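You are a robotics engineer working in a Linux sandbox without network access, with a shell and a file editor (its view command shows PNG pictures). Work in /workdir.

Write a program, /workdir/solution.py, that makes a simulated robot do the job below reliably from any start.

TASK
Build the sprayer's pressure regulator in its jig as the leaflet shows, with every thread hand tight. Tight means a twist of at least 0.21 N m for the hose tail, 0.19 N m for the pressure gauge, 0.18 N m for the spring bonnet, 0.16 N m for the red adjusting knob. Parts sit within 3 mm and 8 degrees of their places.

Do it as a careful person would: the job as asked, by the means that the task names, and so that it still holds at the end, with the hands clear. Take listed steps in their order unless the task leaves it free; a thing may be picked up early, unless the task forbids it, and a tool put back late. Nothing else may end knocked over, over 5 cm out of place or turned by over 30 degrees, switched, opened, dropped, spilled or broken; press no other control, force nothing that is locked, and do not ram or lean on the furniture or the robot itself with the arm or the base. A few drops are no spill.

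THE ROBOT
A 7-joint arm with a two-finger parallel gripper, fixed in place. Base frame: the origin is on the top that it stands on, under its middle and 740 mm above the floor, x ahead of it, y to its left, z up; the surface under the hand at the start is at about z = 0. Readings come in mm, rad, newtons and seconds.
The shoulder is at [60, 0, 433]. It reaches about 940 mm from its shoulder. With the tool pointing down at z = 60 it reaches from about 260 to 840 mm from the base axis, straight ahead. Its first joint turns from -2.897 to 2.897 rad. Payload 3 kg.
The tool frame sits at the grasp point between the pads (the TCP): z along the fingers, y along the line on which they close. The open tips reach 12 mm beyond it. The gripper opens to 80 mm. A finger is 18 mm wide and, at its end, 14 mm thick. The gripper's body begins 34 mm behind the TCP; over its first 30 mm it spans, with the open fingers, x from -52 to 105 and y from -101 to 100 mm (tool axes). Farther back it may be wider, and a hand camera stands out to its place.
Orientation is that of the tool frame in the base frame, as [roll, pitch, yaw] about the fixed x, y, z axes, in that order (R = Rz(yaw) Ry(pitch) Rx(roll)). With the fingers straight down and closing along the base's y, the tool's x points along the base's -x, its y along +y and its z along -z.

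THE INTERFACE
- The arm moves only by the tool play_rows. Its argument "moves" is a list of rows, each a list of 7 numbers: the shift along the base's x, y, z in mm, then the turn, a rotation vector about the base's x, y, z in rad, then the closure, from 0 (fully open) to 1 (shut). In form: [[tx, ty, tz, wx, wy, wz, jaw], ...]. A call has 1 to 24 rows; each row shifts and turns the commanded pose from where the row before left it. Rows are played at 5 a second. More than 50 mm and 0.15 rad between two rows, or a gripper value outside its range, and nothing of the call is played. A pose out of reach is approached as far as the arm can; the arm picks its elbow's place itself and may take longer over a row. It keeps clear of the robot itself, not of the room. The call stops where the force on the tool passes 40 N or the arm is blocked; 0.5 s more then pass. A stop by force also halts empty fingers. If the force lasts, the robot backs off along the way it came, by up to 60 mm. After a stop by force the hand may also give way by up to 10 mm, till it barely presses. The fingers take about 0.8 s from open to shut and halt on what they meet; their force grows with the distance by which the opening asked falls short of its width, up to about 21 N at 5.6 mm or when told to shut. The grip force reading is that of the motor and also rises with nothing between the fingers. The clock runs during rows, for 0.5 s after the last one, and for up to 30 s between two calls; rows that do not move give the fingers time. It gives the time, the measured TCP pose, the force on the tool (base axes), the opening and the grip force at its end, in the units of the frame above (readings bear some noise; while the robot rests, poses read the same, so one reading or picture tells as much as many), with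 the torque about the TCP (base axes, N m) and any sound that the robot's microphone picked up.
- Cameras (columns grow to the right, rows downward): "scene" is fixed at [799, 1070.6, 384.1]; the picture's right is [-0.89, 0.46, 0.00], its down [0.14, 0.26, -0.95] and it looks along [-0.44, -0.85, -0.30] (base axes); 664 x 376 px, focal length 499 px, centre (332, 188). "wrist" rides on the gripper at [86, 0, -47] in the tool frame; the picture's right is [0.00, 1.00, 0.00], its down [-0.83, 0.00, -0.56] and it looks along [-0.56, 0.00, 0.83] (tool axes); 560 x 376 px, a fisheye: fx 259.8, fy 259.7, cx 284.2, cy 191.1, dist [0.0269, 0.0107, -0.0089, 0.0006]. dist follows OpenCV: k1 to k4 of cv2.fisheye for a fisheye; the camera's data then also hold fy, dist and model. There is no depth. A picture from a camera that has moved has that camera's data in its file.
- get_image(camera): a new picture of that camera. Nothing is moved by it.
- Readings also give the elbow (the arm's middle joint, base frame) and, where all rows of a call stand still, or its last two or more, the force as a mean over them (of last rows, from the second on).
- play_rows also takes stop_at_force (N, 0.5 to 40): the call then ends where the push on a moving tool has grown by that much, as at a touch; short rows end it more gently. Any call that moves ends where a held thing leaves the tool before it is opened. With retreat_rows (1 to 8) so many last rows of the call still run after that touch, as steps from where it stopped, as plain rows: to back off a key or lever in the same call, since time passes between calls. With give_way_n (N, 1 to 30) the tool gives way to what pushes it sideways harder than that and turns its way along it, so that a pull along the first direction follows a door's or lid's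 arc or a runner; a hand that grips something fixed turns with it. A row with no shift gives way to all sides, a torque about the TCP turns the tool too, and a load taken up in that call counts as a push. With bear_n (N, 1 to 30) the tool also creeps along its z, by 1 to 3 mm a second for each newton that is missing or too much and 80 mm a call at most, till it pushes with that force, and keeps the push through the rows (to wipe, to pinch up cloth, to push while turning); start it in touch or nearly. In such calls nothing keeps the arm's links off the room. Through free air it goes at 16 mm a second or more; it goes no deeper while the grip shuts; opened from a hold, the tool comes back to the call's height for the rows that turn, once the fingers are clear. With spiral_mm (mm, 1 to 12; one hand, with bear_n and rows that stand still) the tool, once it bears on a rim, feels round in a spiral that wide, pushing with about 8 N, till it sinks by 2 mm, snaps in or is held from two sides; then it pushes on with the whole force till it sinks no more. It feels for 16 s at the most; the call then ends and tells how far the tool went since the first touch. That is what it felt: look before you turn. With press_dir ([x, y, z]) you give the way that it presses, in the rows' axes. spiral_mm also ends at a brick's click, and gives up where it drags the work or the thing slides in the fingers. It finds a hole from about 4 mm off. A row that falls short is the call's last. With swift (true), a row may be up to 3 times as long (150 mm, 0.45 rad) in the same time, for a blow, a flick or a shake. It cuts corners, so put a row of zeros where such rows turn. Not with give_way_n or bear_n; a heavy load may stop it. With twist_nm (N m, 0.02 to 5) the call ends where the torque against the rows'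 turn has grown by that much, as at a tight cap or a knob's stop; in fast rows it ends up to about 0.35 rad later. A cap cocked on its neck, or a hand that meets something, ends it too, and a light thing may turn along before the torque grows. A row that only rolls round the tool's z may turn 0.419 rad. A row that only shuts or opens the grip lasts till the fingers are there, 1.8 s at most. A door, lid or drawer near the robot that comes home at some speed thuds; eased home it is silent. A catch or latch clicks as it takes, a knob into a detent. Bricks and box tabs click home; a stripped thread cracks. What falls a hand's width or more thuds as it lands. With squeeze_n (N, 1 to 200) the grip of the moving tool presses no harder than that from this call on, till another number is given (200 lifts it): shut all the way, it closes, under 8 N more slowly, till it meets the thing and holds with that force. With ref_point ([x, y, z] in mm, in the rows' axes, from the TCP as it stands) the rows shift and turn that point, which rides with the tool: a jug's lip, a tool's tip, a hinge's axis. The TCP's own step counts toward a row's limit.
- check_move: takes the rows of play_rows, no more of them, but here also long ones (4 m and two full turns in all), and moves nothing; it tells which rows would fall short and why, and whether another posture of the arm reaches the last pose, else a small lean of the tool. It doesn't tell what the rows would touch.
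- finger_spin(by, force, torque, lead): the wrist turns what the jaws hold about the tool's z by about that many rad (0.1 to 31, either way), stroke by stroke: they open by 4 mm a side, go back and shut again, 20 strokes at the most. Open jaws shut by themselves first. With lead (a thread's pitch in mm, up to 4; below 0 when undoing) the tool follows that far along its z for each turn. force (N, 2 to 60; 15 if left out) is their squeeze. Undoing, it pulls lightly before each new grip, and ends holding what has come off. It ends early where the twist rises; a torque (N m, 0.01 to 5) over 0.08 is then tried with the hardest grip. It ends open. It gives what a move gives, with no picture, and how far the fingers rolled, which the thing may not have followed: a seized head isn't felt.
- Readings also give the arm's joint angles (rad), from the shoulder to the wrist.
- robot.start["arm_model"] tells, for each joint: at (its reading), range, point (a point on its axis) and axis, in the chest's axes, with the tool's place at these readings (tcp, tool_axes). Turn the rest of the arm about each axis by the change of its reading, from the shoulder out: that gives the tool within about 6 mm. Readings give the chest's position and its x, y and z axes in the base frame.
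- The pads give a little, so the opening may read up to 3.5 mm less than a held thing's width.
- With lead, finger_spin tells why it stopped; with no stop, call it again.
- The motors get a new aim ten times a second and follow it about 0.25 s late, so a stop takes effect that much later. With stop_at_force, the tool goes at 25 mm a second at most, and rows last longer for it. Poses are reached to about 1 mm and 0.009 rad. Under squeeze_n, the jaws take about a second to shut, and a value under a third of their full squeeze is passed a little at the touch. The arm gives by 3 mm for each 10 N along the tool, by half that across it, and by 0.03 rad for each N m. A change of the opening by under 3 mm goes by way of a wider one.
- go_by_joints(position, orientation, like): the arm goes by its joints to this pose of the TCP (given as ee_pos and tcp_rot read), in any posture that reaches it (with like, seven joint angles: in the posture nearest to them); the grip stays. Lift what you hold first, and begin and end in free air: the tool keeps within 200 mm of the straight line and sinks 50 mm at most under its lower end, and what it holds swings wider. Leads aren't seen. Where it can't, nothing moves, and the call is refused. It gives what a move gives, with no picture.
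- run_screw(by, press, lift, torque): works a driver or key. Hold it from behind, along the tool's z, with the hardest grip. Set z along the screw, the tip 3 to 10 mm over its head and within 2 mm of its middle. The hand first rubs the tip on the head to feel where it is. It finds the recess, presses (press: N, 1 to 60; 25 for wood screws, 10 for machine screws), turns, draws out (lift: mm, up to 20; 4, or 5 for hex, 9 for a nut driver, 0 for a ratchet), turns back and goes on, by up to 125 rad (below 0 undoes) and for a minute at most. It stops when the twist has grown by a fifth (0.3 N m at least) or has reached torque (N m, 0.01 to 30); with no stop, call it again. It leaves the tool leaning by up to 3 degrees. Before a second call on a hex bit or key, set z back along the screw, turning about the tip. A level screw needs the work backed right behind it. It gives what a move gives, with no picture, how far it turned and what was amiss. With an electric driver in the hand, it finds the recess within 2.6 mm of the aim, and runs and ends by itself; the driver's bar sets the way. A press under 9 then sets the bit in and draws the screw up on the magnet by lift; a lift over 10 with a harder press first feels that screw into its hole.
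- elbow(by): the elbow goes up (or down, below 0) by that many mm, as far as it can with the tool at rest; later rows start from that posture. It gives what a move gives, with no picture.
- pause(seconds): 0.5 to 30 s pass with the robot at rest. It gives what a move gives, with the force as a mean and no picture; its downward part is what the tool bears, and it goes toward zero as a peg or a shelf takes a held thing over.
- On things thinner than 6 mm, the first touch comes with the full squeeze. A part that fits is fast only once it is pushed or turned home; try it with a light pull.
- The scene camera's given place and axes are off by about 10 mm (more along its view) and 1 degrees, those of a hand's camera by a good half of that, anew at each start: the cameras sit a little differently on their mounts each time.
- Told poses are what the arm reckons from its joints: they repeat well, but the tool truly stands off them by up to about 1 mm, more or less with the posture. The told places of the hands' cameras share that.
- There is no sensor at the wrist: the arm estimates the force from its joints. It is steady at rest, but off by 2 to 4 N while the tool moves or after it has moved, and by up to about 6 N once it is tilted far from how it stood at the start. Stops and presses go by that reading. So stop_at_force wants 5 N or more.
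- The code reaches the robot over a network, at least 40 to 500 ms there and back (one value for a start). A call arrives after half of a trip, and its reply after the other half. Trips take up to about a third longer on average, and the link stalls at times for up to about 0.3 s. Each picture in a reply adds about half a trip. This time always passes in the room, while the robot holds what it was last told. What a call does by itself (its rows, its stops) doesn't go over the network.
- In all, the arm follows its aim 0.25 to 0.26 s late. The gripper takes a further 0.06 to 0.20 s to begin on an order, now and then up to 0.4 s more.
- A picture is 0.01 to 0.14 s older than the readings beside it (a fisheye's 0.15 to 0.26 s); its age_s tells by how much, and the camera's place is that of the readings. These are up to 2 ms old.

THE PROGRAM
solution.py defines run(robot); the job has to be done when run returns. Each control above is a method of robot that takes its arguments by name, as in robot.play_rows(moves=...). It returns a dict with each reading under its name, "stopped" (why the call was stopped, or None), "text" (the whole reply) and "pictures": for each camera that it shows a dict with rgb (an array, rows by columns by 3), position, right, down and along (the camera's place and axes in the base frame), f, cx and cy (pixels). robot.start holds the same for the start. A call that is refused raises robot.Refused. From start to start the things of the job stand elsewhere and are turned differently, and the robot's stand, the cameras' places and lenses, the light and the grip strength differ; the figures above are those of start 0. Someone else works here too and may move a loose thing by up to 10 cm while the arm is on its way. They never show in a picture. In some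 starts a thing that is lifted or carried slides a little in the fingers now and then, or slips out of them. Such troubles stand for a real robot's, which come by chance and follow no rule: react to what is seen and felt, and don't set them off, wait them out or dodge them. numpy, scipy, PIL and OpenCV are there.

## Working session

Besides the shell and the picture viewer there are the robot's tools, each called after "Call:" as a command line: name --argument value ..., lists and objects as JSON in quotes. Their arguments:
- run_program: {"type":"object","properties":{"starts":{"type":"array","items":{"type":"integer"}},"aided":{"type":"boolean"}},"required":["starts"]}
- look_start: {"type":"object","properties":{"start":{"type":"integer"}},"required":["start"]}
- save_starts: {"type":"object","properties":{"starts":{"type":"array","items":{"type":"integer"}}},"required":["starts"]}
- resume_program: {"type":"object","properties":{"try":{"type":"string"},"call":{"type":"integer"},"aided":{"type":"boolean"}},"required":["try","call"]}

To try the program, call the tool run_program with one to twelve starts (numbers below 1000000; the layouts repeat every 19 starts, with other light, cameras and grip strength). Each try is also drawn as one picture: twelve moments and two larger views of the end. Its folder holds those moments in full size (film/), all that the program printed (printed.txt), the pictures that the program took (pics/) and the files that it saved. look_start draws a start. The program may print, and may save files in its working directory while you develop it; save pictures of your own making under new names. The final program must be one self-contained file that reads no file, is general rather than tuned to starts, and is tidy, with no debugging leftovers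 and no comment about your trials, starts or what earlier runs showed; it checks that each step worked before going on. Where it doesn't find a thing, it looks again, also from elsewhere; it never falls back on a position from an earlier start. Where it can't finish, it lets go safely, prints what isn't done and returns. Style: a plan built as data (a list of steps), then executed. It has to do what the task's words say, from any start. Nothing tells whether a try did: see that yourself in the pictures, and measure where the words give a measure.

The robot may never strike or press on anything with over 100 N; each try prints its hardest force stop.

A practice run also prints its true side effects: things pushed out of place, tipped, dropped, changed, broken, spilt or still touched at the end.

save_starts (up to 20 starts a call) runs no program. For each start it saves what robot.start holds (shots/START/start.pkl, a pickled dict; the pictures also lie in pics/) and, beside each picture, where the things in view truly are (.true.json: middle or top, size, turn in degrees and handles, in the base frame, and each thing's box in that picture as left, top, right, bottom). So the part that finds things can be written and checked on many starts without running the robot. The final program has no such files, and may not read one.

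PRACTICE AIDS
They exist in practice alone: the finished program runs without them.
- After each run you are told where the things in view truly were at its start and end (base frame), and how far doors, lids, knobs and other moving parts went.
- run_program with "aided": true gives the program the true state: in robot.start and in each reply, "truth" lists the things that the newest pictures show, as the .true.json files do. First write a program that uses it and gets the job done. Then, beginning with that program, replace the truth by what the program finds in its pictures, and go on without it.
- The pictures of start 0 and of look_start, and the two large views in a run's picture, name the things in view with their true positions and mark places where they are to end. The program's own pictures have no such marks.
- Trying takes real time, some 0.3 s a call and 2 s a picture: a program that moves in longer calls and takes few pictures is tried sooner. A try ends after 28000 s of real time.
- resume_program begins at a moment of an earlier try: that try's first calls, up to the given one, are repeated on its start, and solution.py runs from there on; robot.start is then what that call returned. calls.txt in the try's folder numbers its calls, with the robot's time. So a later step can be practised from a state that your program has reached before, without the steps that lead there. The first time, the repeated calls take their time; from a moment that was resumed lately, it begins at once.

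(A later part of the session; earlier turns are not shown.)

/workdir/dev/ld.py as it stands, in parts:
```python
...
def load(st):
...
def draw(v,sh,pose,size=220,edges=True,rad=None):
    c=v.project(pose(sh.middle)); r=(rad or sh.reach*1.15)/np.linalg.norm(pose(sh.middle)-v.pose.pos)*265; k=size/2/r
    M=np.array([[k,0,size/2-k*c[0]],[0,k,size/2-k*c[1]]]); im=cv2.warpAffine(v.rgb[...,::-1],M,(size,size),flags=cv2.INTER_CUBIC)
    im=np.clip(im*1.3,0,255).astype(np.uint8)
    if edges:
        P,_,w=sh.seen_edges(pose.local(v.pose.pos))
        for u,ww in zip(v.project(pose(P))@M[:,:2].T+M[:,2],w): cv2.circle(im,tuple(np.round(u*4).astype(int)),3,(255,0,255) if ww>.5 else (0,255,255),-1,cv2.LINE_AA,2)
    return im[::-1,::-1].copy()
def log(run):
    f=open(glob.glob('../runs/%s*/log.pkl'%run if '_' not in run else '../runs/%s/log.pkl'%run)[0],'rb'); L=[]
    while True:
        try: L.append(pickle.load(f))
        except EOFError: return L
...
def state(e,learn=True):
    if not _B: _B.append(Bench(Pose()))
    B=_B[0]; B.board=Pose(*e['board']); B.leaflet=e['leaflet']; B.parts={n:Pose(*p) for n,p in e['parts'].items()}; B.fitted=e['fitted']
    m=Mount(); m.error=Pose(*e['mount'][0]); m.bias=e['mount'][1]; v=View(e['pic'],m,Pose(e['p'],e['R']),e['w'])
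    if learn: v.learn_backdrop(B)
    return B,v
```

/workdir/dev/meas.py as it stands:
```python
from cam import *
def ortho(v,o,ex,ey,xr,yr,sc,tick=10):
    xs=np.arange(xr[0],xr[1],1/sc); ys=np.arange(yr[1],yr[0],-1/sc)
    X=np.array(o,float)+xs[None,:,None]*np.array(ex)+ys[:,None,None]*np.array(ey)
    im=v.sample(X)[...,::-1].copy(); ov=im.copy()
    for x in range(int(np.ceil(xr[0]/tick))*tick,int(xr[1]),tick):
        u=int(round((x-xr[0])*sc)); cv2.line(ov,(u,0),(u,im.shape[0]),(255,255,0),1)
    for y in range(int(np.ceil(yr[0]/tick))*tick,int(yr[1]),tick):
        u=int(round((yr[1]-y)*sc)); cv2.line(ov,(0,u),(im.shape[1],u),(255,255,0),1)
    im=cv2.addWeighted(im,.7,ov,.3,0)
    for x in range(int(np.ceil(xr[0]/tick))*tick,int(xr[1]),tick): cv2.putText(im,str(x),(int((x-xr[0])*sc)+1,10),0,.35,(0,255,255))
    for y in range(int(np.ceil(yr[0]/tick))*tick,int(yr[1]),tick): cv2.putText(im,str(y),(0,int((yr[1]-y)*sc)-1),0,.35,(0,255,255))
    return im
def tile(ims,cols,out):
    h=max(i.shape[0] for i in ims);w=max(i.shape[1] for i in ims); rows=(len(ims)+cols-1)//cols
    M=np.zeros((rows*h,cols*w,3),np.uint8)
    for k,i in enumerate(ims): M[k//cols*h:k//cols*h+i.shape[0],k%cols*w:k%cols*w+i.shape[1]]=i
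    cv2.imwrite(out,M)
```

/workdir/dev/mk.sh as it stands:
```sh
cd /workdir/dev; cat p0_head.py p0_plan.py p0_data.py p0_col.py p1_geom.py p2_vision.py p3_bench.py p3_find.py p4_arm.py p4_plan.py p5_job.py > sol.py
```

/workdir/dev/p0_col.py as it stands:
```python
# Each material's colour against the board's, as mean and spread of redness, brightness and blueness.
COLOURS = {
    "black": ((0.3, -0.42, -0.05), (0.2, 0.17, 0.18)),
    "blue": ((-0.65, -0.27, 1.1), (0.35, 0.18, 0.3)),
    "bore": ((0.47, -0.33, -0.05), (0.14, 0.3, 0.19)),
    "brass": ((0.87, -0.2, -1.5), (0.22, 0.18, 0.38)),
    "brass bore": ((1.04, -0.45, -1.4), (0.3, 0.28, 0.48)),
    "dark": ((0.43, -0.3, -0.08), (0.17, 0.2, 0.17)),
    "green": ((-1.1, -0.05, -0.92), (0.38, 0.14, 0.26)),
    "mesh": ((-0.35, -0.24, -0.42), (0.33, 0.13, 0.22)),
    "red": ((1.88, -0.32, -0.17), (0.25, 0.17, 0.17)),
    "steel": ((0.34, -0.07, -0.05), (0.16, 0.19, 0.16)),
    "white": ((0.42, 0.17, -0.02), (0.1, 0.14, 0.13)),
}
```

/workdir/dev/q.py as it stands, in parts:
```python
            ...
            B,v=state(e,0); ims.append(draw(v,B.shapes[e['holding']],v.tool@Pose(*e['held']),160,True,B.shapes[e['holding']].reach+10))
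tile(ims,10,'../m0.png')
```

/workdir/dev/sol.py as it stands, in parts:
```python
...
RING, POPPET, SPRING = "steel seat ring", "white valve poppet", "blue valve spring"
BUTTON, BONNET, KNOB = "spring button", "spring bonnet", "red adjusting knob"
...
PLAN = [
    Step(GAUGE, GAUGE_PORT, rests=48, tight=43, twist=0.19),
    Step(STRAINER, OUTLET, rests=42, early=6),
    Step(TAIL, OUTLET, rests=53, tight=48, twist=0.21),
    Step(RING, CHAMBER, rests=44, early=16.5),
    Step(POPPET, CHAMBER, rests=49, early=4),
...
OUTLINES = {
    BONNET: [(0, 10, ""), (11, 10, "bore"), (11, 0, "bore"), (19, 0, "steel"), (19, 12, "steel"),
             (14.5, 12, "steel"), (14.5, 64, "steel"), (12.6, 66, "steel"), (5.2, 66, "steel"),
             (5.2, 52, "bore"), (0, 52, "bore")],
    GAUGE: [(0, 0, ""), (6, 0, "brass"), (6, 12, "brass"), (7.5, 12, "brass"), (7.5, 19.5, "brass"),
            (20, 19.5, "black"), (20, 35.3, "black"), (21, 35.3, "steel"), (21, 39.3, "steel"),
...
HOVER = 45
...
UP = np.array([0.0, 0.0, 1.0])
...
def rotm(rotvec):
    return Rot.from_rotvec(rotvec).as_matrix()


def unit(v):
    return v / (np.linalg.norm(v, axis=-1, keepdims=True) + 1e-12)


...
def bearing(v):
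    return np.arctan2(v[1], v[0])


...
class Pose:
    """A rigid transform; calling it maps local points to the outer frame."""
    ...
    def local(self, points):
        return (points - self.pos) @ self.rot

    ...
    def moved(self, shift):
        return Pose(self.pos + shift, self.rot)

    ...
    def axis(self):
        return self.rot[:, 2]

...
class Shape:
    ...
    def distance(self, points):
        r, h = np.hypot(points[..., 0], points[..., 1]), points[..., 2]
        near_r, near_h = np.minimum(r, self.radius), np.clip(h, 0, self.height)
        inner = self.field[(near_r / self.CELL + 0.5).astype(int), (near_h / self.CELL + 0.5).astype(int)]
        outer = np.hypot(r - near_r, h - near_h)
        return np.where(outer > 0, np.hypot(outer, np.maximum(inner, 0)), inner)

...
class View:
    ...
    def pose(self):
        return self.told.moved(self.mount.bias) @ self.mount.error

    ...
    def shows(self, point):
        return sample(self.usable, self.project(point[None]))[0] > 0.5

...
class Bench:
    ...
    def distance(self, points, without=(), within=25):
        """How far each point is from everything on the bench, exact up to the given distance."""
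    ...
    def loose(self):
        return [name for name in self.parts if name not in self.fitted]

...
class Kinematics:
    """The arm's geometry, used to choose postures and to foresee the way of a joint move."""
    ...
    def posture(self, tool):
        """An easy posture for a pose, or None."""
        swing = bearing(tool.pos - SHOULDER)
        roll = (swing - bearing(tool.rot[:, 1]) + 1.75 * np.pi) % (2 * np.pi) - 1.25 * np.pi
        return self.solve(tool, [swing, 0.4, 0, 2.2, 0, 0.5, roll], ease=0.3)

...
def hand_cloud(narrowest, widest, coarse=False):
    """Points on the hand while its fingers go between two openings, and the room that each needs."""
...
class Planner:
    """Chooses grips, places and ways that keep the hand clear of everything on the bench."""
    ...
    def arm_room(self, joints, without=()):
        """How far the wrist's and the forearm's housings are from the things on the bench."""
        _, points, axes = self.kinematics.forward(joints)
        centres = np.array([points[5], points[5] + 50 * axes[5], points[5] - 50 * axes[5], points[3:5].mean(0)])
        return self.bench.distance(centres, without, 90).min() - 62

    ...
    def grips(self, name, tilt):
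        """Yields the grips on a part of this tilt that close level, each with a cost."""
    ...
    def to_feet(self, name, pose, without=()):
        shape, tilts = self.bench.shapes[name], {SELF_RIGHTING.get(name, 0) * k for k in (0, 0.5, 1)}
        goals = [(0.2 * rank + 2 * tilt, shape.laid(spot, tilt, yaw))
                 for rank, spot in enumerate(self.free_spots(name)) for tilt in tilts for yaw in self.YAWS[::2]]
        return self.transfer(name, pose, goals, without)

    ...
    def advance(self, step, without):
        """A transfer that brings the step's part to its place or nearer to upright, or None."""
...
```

```bash
cd /workdir/dev; cat > t9.py <<'E'
from ld import *
GT=pickle.load(open('gt.pkl','rb')); K=Kinematics(pickle.load(open(glob.glob('../shots/*/start.pkl')[0],'rb')))
def why(P,name,pose,without):
    B=P.bench; tilt=pose.tilt; mid=B.shapes[name].middle; rot=rotm(bearing(pose.axis)*UP)@rotm([0,tilt,0]); st=Pose(pose(mid)-rot@mid,rot); R={}
    for cost,g in P.grips(name,tilt):
        if g.opening-g.width>7: continue
        tool=st@g.tool; pts,room=hand_cloud(g.width,g.opening); d=B.distance(tool(pts),[name,*without])/room; i=d.argmin()
        key=(int(round(np.degrees(np.arcsin(tool.rot[2,0])))),int(np.sign(tool.rot[:,1]@rot[:,1])),g.width)
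        if key not in R or d[i]>R[key][0]: R[key]=(d[i],pts[i],B.board.local(tool(pts[i])),tool)
    for k in sorted(R):
        if k[0]%12==0:
            d,p,q,tool=R[k]; a=K.posture(tool.moved(HOVER*UP)); print(k,'%.1f'%d,p,q.round(),None if a is None else (a.round(1),round(P.arm_room(a))))
B,V=load(36); B.parts={n:Pose(*GT[36,n]) for n in OUTLINES}; P=Planner(B,K); p=B.parts[BUTTON]
print(B.board.pos,np.degrees(bearing(B.board.rot[:,0])),p.pos,B.board.local(p.pos),p.axis,p.axis@B.board.rot,B.leaflet); why(P,BUTTON,p,list(B.parts))
L=log('010_start32'); B,v=state(L[-1],0); P=Planner(B,K); p=B.parts[POPPET]
print(B.board.pos,np.degrees(bearing(B.board.rot[:,0])),p.pos,B.board.local(p.pos),p.axis,p.axis@B.board.rot,B.leaflet); why(P,POPPET,p,B.loose())
for n in B.loose(): print(n,B.board.local(B.parts[n].pos))
print(P.to_feet(KNOB,B.parts[KNOB]), P.advance(PLAN[4],[KNOB]))
E
sh mk.sh; python t9.py
```

```text
[551.5  226.13  -0.04] -135.1125294731713 [630.63 521.83   2.31] [-264.74 -153.66    2.35] [-0.67  0.29  0.69] [ 0.27 -0.68  0.69] [184.62   0.01   0.55]
(-48, -1, 19) -16.8 [115. -19. -39.] [-202. -260.  -42.] (array([ 1.1,  1.3, -0.4,  1.1, -0.7,  0.7,  2. ]), 131)
(-48, 1, 19) -15.4 [115.  19. -39.] [-283.  -57.  -39.] None
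(-36, -1, 19) -7.4 [115. -19. -39.] [-198. -269.  -19.] (array([ 1. ,  1.2, -0.2,  1.2, -0.6,  0.7,  1.8]), 152)
(-36, 1, 19) -6.6 [107.17  19.   -46.67] [-285.  -50.   -3.] None
(-24, -1, 19) -6.1 [ -9.5 -28.5  12. ] [-237. -145.   10.] (array([ 0.9,  1.2, -0.1,  1.1, -0.4,  0.7,  1.6]), 170)
(-24, 1, 19) -1.3 [ 9.5  28.5   8.86] [-236. -149.   11.] None
(-12, -1, 19) -1.6 [ -9.5 -28.5  12. ] [-236. -149.   10.] (array([ 0.8,  1.2, -0.1,  1.1, -0.2,  0.8,  1.4]), 191)
(-12, 1, 19) -2.6 [ 9.5  28.5   2.57] [-236. -148.   12.] (array([ 0.7,  1.4,  0. ,  0.7,  0.2,  1.1, -2.1]), 202)
(0, -1, 19) -1.4 [ -9.5 -28.5  12. ] [-236. -149.    9.] (array([0.8, 1.3, 0. , 1. , 0. , 0.9, 1.2]), 211)
(0, 1, 19) -1.4 [ 9.5 28.5 12. ] [-236. -149.    9.] (array([ 0.8,  1.3,  0. ,  1. ,  0. ,  0.9, -2. ]), 211)
(12, -1, 19) -2.6 [ -9.5  -28.5    2.57] [-236. -148.   12.] (array([0.7, 1.4, 0. , 0.7, 0.2, 1.1, 1. ]), 202)
(12, 1, 19) -1.6 [ 9.5 28.5 12. ] [-236. -149.   10.] (array([ 0.8,  1.2, -0.1,  1.1, -0.2,  0.8, -1.8]), 191)
(24, -1, 19) -1.3 [ -9.5  -28.5    8.86] [-236. -149.   11.] None
(24, 1, 19) -6.1 [ 9.5 28.5 12. ] [-237. -145.   10.] (array([ 0.9,  1.2, -0.1,  1.1, -0.4,  0.7, -1.6]), 170)
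(36, -1, 19) -1.4 [ -9.5  -28.5   -0.57] [-236. -149.   11.] None
(36, 1, 19) -4.2 [ 6.33 28.5  12.  ] [-237. -147.   11.] (array([ 1. ,  1.2, -0.2,  1.2, -0.7,  0.7, -1.3]), 153)
(48, -1, 19) -3.9 [-53. -19. -34.] [-266.  -99.    4.] None
(48, 1, 19) -3.7 [ 3.17 28.5  12.  ] [-236. -148.   12.] (array([ 1. ,  1.3, -0.3,  1.1, -0.9,  0.8, -1.1]), 136)
[450.08 280.04   0.64] 0.04055362047114647 [489.04 369.82  24.2 ] [39.02 89.75 23.57] [-1.   -0.01 -0.03] [-1.   -0.01 -0.03] [179.2    0.     0.59]
(-48, -1, 9.8) -12.8 [115.  19. -39.] [-100.  107.  -32.] (array([ 1.8,  1.2, -0.7,  2.3,  0.7, -0.4,  0.8]), 77)
(-48, -1, 20) -12.5 [115.  19. -39.] [-76. 108. -31.] (array([ 1.7,  1.2, -0.6,  2.2,  0.7, -0.4,  0.8]), 77)
(-48, 1, 9.8) -12.9 [115. -19. -39.] [113. 109. -32.] (array([ 0.5,  1. ,  0.1,  1.5,  0.4,  1.4, -2.8]), 147)
(-48, 1, 20) -12.6 [115. -19. -39.] [141. 110. -31.] (array([ 0.5,  1.1,  0.1,  1.4,  0.4,  1.4, -2.8]), 148)
(-36, -1, 9.8) -6.4 [ 9.5 23.9 12. ] [  6. 113.  10.] (array([ 1.6,  1. , -0.5,  2.3,  0.6, -0.3,  0.7]), 118)
(-36, -1, 20) -6.4 [115.   -19.   -46.67] [-105.   69.   -4.] (array([ 1.5,  1. , -0.5,  2.3,  0.6, -0.3,  0.7]), 118)
(-36, 1, 9.8) -6.6 [  9.5 -23.9  12. ] [  8. 113.  10.] (array([ 0.6,  0.9,  0.1,  1.7,  0.3,  1.1, -2.8]), 154)
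(-36, 1, 20) -6.4 [115.    19.   -46.67] [140.  72.  -4.] (array([ 0.6,  0.9,  0.1,  1.7,  0.3,  1.1, -2.7]), 154)
(-24, -1, 9.8) 0.1 [ -8.   -85.09 -34.  ] [ 0.  4. 63.] (array([ 1.4,  0.8, -0.5,  2.3,  0.2, -0.1,  0.8]), 157)
(-24, -1, 20) -0.3 [ 16.   -94.04 -34.  ] [-9. -5. 54.] (array([ 1.3,  0.8, -0.5,  2.3,  0.2, -0.1,  0.8]), 158)
(-24, 1, 9.8) -2.8 [ 24.    94.04 -60.62] [57. -4. 75.] (array([ 0.6,  0.8,  0.1,  1.9,  0.3,  0.8, -2.7]), 162)
(-24, 1, 20) -3.1 [  8.   103.   -51.75] [ 67. -13.  74.] (array([ 0.6,  0.8,  0.1,  1.8,  0.3,  0.9, -2.7]), 162)
(-12, -1, 9.8) 0.1 [  0.   -85.09 -34.  ] [ 1.  4. 63.] (array([ 1. ,  0.7, -0.2,  2.2, -0.1,  0.1,  1. ]), 184)
(-12, -1, 20) 0.1 [ 16.   -85.09 -34.  ] [-0.  4. 60.] (array([ 1. ,  0.7, -0.2,  2.2, -0.2,  0.1,  1. ]), 184)
(-12, 1, 9.8) -0.6 [ 24.   103.   -51.75] [ 44. -13.  75.] (array([ 0.7,  0.7,  0.1,  2. ,  0.2,  0.6, -2.6]), 168)
(-12, 1, 20) -2.5 [ 24.    94.04 -51.75] [56. -4. 75.] (array([ 0.7,  0.7,  0.1,  2. ,  0.2,  0.6, -2.6]), 168)
(0, -1, 9.8) 0.1 [  8.   -85.09 -34.  ] [-0.  4. 60.] (array([ 0.7,  0.7, -0. ,  2.2, -0. ,  0.3,  0.7]), 176)
(0, -1, 20) -0.7 [ -24.   -103.    -42.88] [ 44. -13.  73.] (array([ 0.7,  0.7, -0. ,  2.1, -0. ,  0.3,  0.7]), 177)
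(0, 1, 9.8) 0.1 [ -8.    85.09 -34.  ] [-0.  4. 60.] (array([ 0.7,  0.7, -0. ,  2.2, -0. ,  0.3, -2.4]), 176)
(0, 1, 20) -0.7 [ 24.   103.   -42.88] [ 44. -13.  73.] (array([ 0.7,  0.7, -0. ,  2.1, -0. ,  0.3, -2.4]), 177)
(12, -1, 9.8) -0.6 [ -24.   -103.    -51.75] [ 44. -13.  75.] (array([0.7, 0.7, 0.1, 2. , 0.2, 0.6, 0.5]), 168)
(12, -1, 20) -2.5 [ -24.   -103.    -51.75] [ 56. -13.  75.] (array([0.7, 0.7, 0.1, 2. , 0.2, 0.6, 0.5]), 168)
(12, 1, 9.8) 0.1 [  0.    85.09 -34.  ] [ 1.  4. 63.] (array([ 1. ,  0.7, -0.2,  2.2, -0.1,  0.1, -2.2]), 184)
(12, 1, 20) 0.1 [-16.    85.09 -34.  ] [-0.  4. 60.] (array([ 1. ,  0.7, -0.2,  2.2, -0.2,  0.1, -2.2]), 184)
(24, -1, 9.8) -2.8 [ -24.   -103.    -60.62] [ 57. -13.  75.] (array([0.6, 0.8, 0.1, 1.9, 0.3, 0.8, 0.4]), 162)
(24, -1, 20) -3.1 [  -8.   -103.    -51.75] [ 67. -13.  74.] (array([0.6, 0.8, 0.1, 1.8, 0.3, 0.9, 0.4]), 162)
(24, 1, 9.8) 0.1 [  8.    85.09 -34.  ] [ 0.  4. 63.] (array([ 1.4,  0.8, -0.5,  2.3,  0.2, -0.1, -2.3]), 157)
(24, 1, 20) -0.3 [-16.    94.04 -34.  ] [-9. -5. 54.] (array([ 1.3,  0.8, -0.5,  2.3,  0.2, -0.1, -2.3]), 158)
(36, -1, 9.8) -6.6 [-9.5 23.9 12. ] [  8. 113.  10.] (array([0.6, 0.9, 0.1, 1.7, 0.3, 1.1, 0.4]), 154)
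(36, -1, 20) -3.5 [  -8.   -103.    -60.62] [ 66. -13.  73.] (array([0.6, 0.9, 0.1, 1.7, 0.3, 1.1, 0.4]), 156)
(36, 1, 9.8) -1.5 [ -9.5 -23.9  12. ] [  6. 113.  13.] (array([ 1.6,  1. , -0.5,  2.3,  0.6, -0.3, -2.4]), 120)
(36, 1, 20) -0.9 [-16. 103. -34.] [ -6. -14.  47.] (array([ 1.5,  1. , -0.5,  2.2,  0.5, -0.3, -2.4]), 121)
(48, -1, 9.8) -4.0 [-24.   -94.04 -34.  ] [49. -4. 32.] (array([0.5, 1. , 0.1, 1.5, 0.4, 1.4, 0.4]), 147)
(48, -1, 20) -2.9 [   8.   -103.    -60.62] [ 72. -13.  74.] (array([0.5, 1. , 0.1, 1.4, 0.4, 1.4, 0.4]), 148)
(48, 1, 9.8) -3.9 [-24.    94.04 -34.  ] [-35.  -5.  32.] (array([ 1.8,  1.2, -0.7,  2.3,  0.7, -0.4, -2.3]), 77)
(48, 1, 20) -3.6 [-24.    94.04 -34.  ] [-11.  -5.  33.] (array([ 1.7,  1.2, -0.6,  2.2,  0.7, -0.4, -2.4]), 77)
spring bonnet [284.9  -80.25  13.95]
red adjusting knob [43.45 97.22 14.15]
blue valve spring [ -30.09 -170.21   -0.05]
white valve poppet [39.02 89.75 23.57]
spring button [  7.32 141.28  13.99]
Transfer(part='red adjusting knob', grip=Grip(tool=<sol.Pose object at 0x7f1c99ca91f0>, width=35, opening=47), start=<sol.Pose object at 0x7f1c99cd58b0>, goal=<sol.Pose object at 0x7f1c99caf3b0>, step=None) None
```

```bash
cd /workdir/dev; grep -n "ring" ../runs/010_start32/printed.txt | grep -v "spring" | cut -c1-170 | head -30; cat > t10.py <<'E'
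from ld import *
GT=pickle.load(open('gt.pkl','rb')); ims=[]
for st in (32,36,40,41):
    B,V=load(st); p=Pose(*GT[st,RING]); sh=B.shapes[RING]
    V=[v for v in V if v.shows(p.pos)]; V.sort(key=lambda v:np.linalg.norm(v.pose.pos-p.pos))
    for v in V[:6 if st<40 else 3]:
        im=draw(v,sh,p,230,False); e=unit(v.pose.pos-p.pos)@p.axis; cv2.putText(im,'%d %.2f'%(st,e),(3,15),0,.5,(0,0,255)); ims.append(im)
L=log('010_start32'); import re
for l in open('../runs/010_start32/printed.txt'):
    m=re.match(r'#\d+ t=\d+ v(\d+) (identify|inspect) steel',l)
    if m:
        k=int(m[1]); p=Pose(*L[k]['parts'][RING])
        for e in L[k-3:k+1]:
            B,v=state(e,0); im=draw(v,sh,p,230,False); e=unit(v.pose.pos-p.pos)@p.axis; cv2.putText(im,'v%d %.2f'%(k,e),(3,15),0,.5,(0,0,255)); ims.append(im)
while len(ims)%6: ims.append(ims[0]*0)
cv2.imwrite('../m0.png',np.vstack([np.hstack(ims[i:i+6]) for i in range(0,len(ims),6)]))
E
python t10.py
```

```text
10:    steel seat ring at [-98.4 158.6  10.5] tilt 99 (err [-0.4  1.6  1.1] true tilt 90)
66:#194 t=501 v47 identify steel seat ring 0.78 at [-98.1 157.2   9.5] tilt 92 (err [-0.1  0.2  0.2] true tilt 90) [1s]
67:#194 t=501 v47 next_transfer steel seat ring* tilt 92>90 lean -12>-14 w 20/26 tcp [-6.78  0.    9.26] to [-154.   90.   24.] [3s]
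68:#198 t=510 v48 rate steel seat ring 0.43 at [-98.4 157.5   9.6] tilt 92 (err [-0.4  0.4  0.2] true tilt 90) [0s]
72:#228 t=549 v53 identify steel seat ring 0.23 at [-145.9   95.3   21.2] tilt 103 (err [-8.9  5.2  1.8] true tilt 0) [1s]
74:#246 t=576 v59 identify steel seat ring 0.76 at [-136.9   90.6   19.6] tilt 0 (err [0.1 0.5 0.3] true tilt 0) [1s]
75:#246 t=576 v59 next_transfer steel seat ring tilt 0>0 lean 0>0 w 20/32 tcp [ 0.  0. 18.] to [  0. -10.  60.] [1s]
76:#249 t=580 v60 rate steel seat ring 0.67 at [-137.2   90.9   19.6] tilt 0 (err [-0.2  0.8  0.2] true tilt 0) [0s]
81:#274 t=617 v65 rate steel seat ring 0.48 at [  0.5 -10.1  49.5] tilt 1 (err [ 0.6 -0.1  0.1] true tilt 0) [0s]
82:#274 t=617 v65 rate steel seat ring 0.48 at [  0.5 -10.1  49.5] tilt 1 (err [ 0.6 -0.1  0.2] true tilt 0) [0s]
83:#274 t=617 v65 rate steel seat ring 0.28 at [  0.4 -10.1  58.8] tilt 2 (err [ 0.5 -0.1  9.5] true tilt 0) [0s]
84:#274 t=617 v65 rate steel seat ring 0.28 at [  0.4 -10.1  58.9] tilt 2 (err [ 0.5 -0.   9.5] true tilt 0) [0s]
85:#274 t=617 v65 inspect steel seat ring 43.49001222970908 (want 44) [7s]
86:The steel seat ring is fitted.
```

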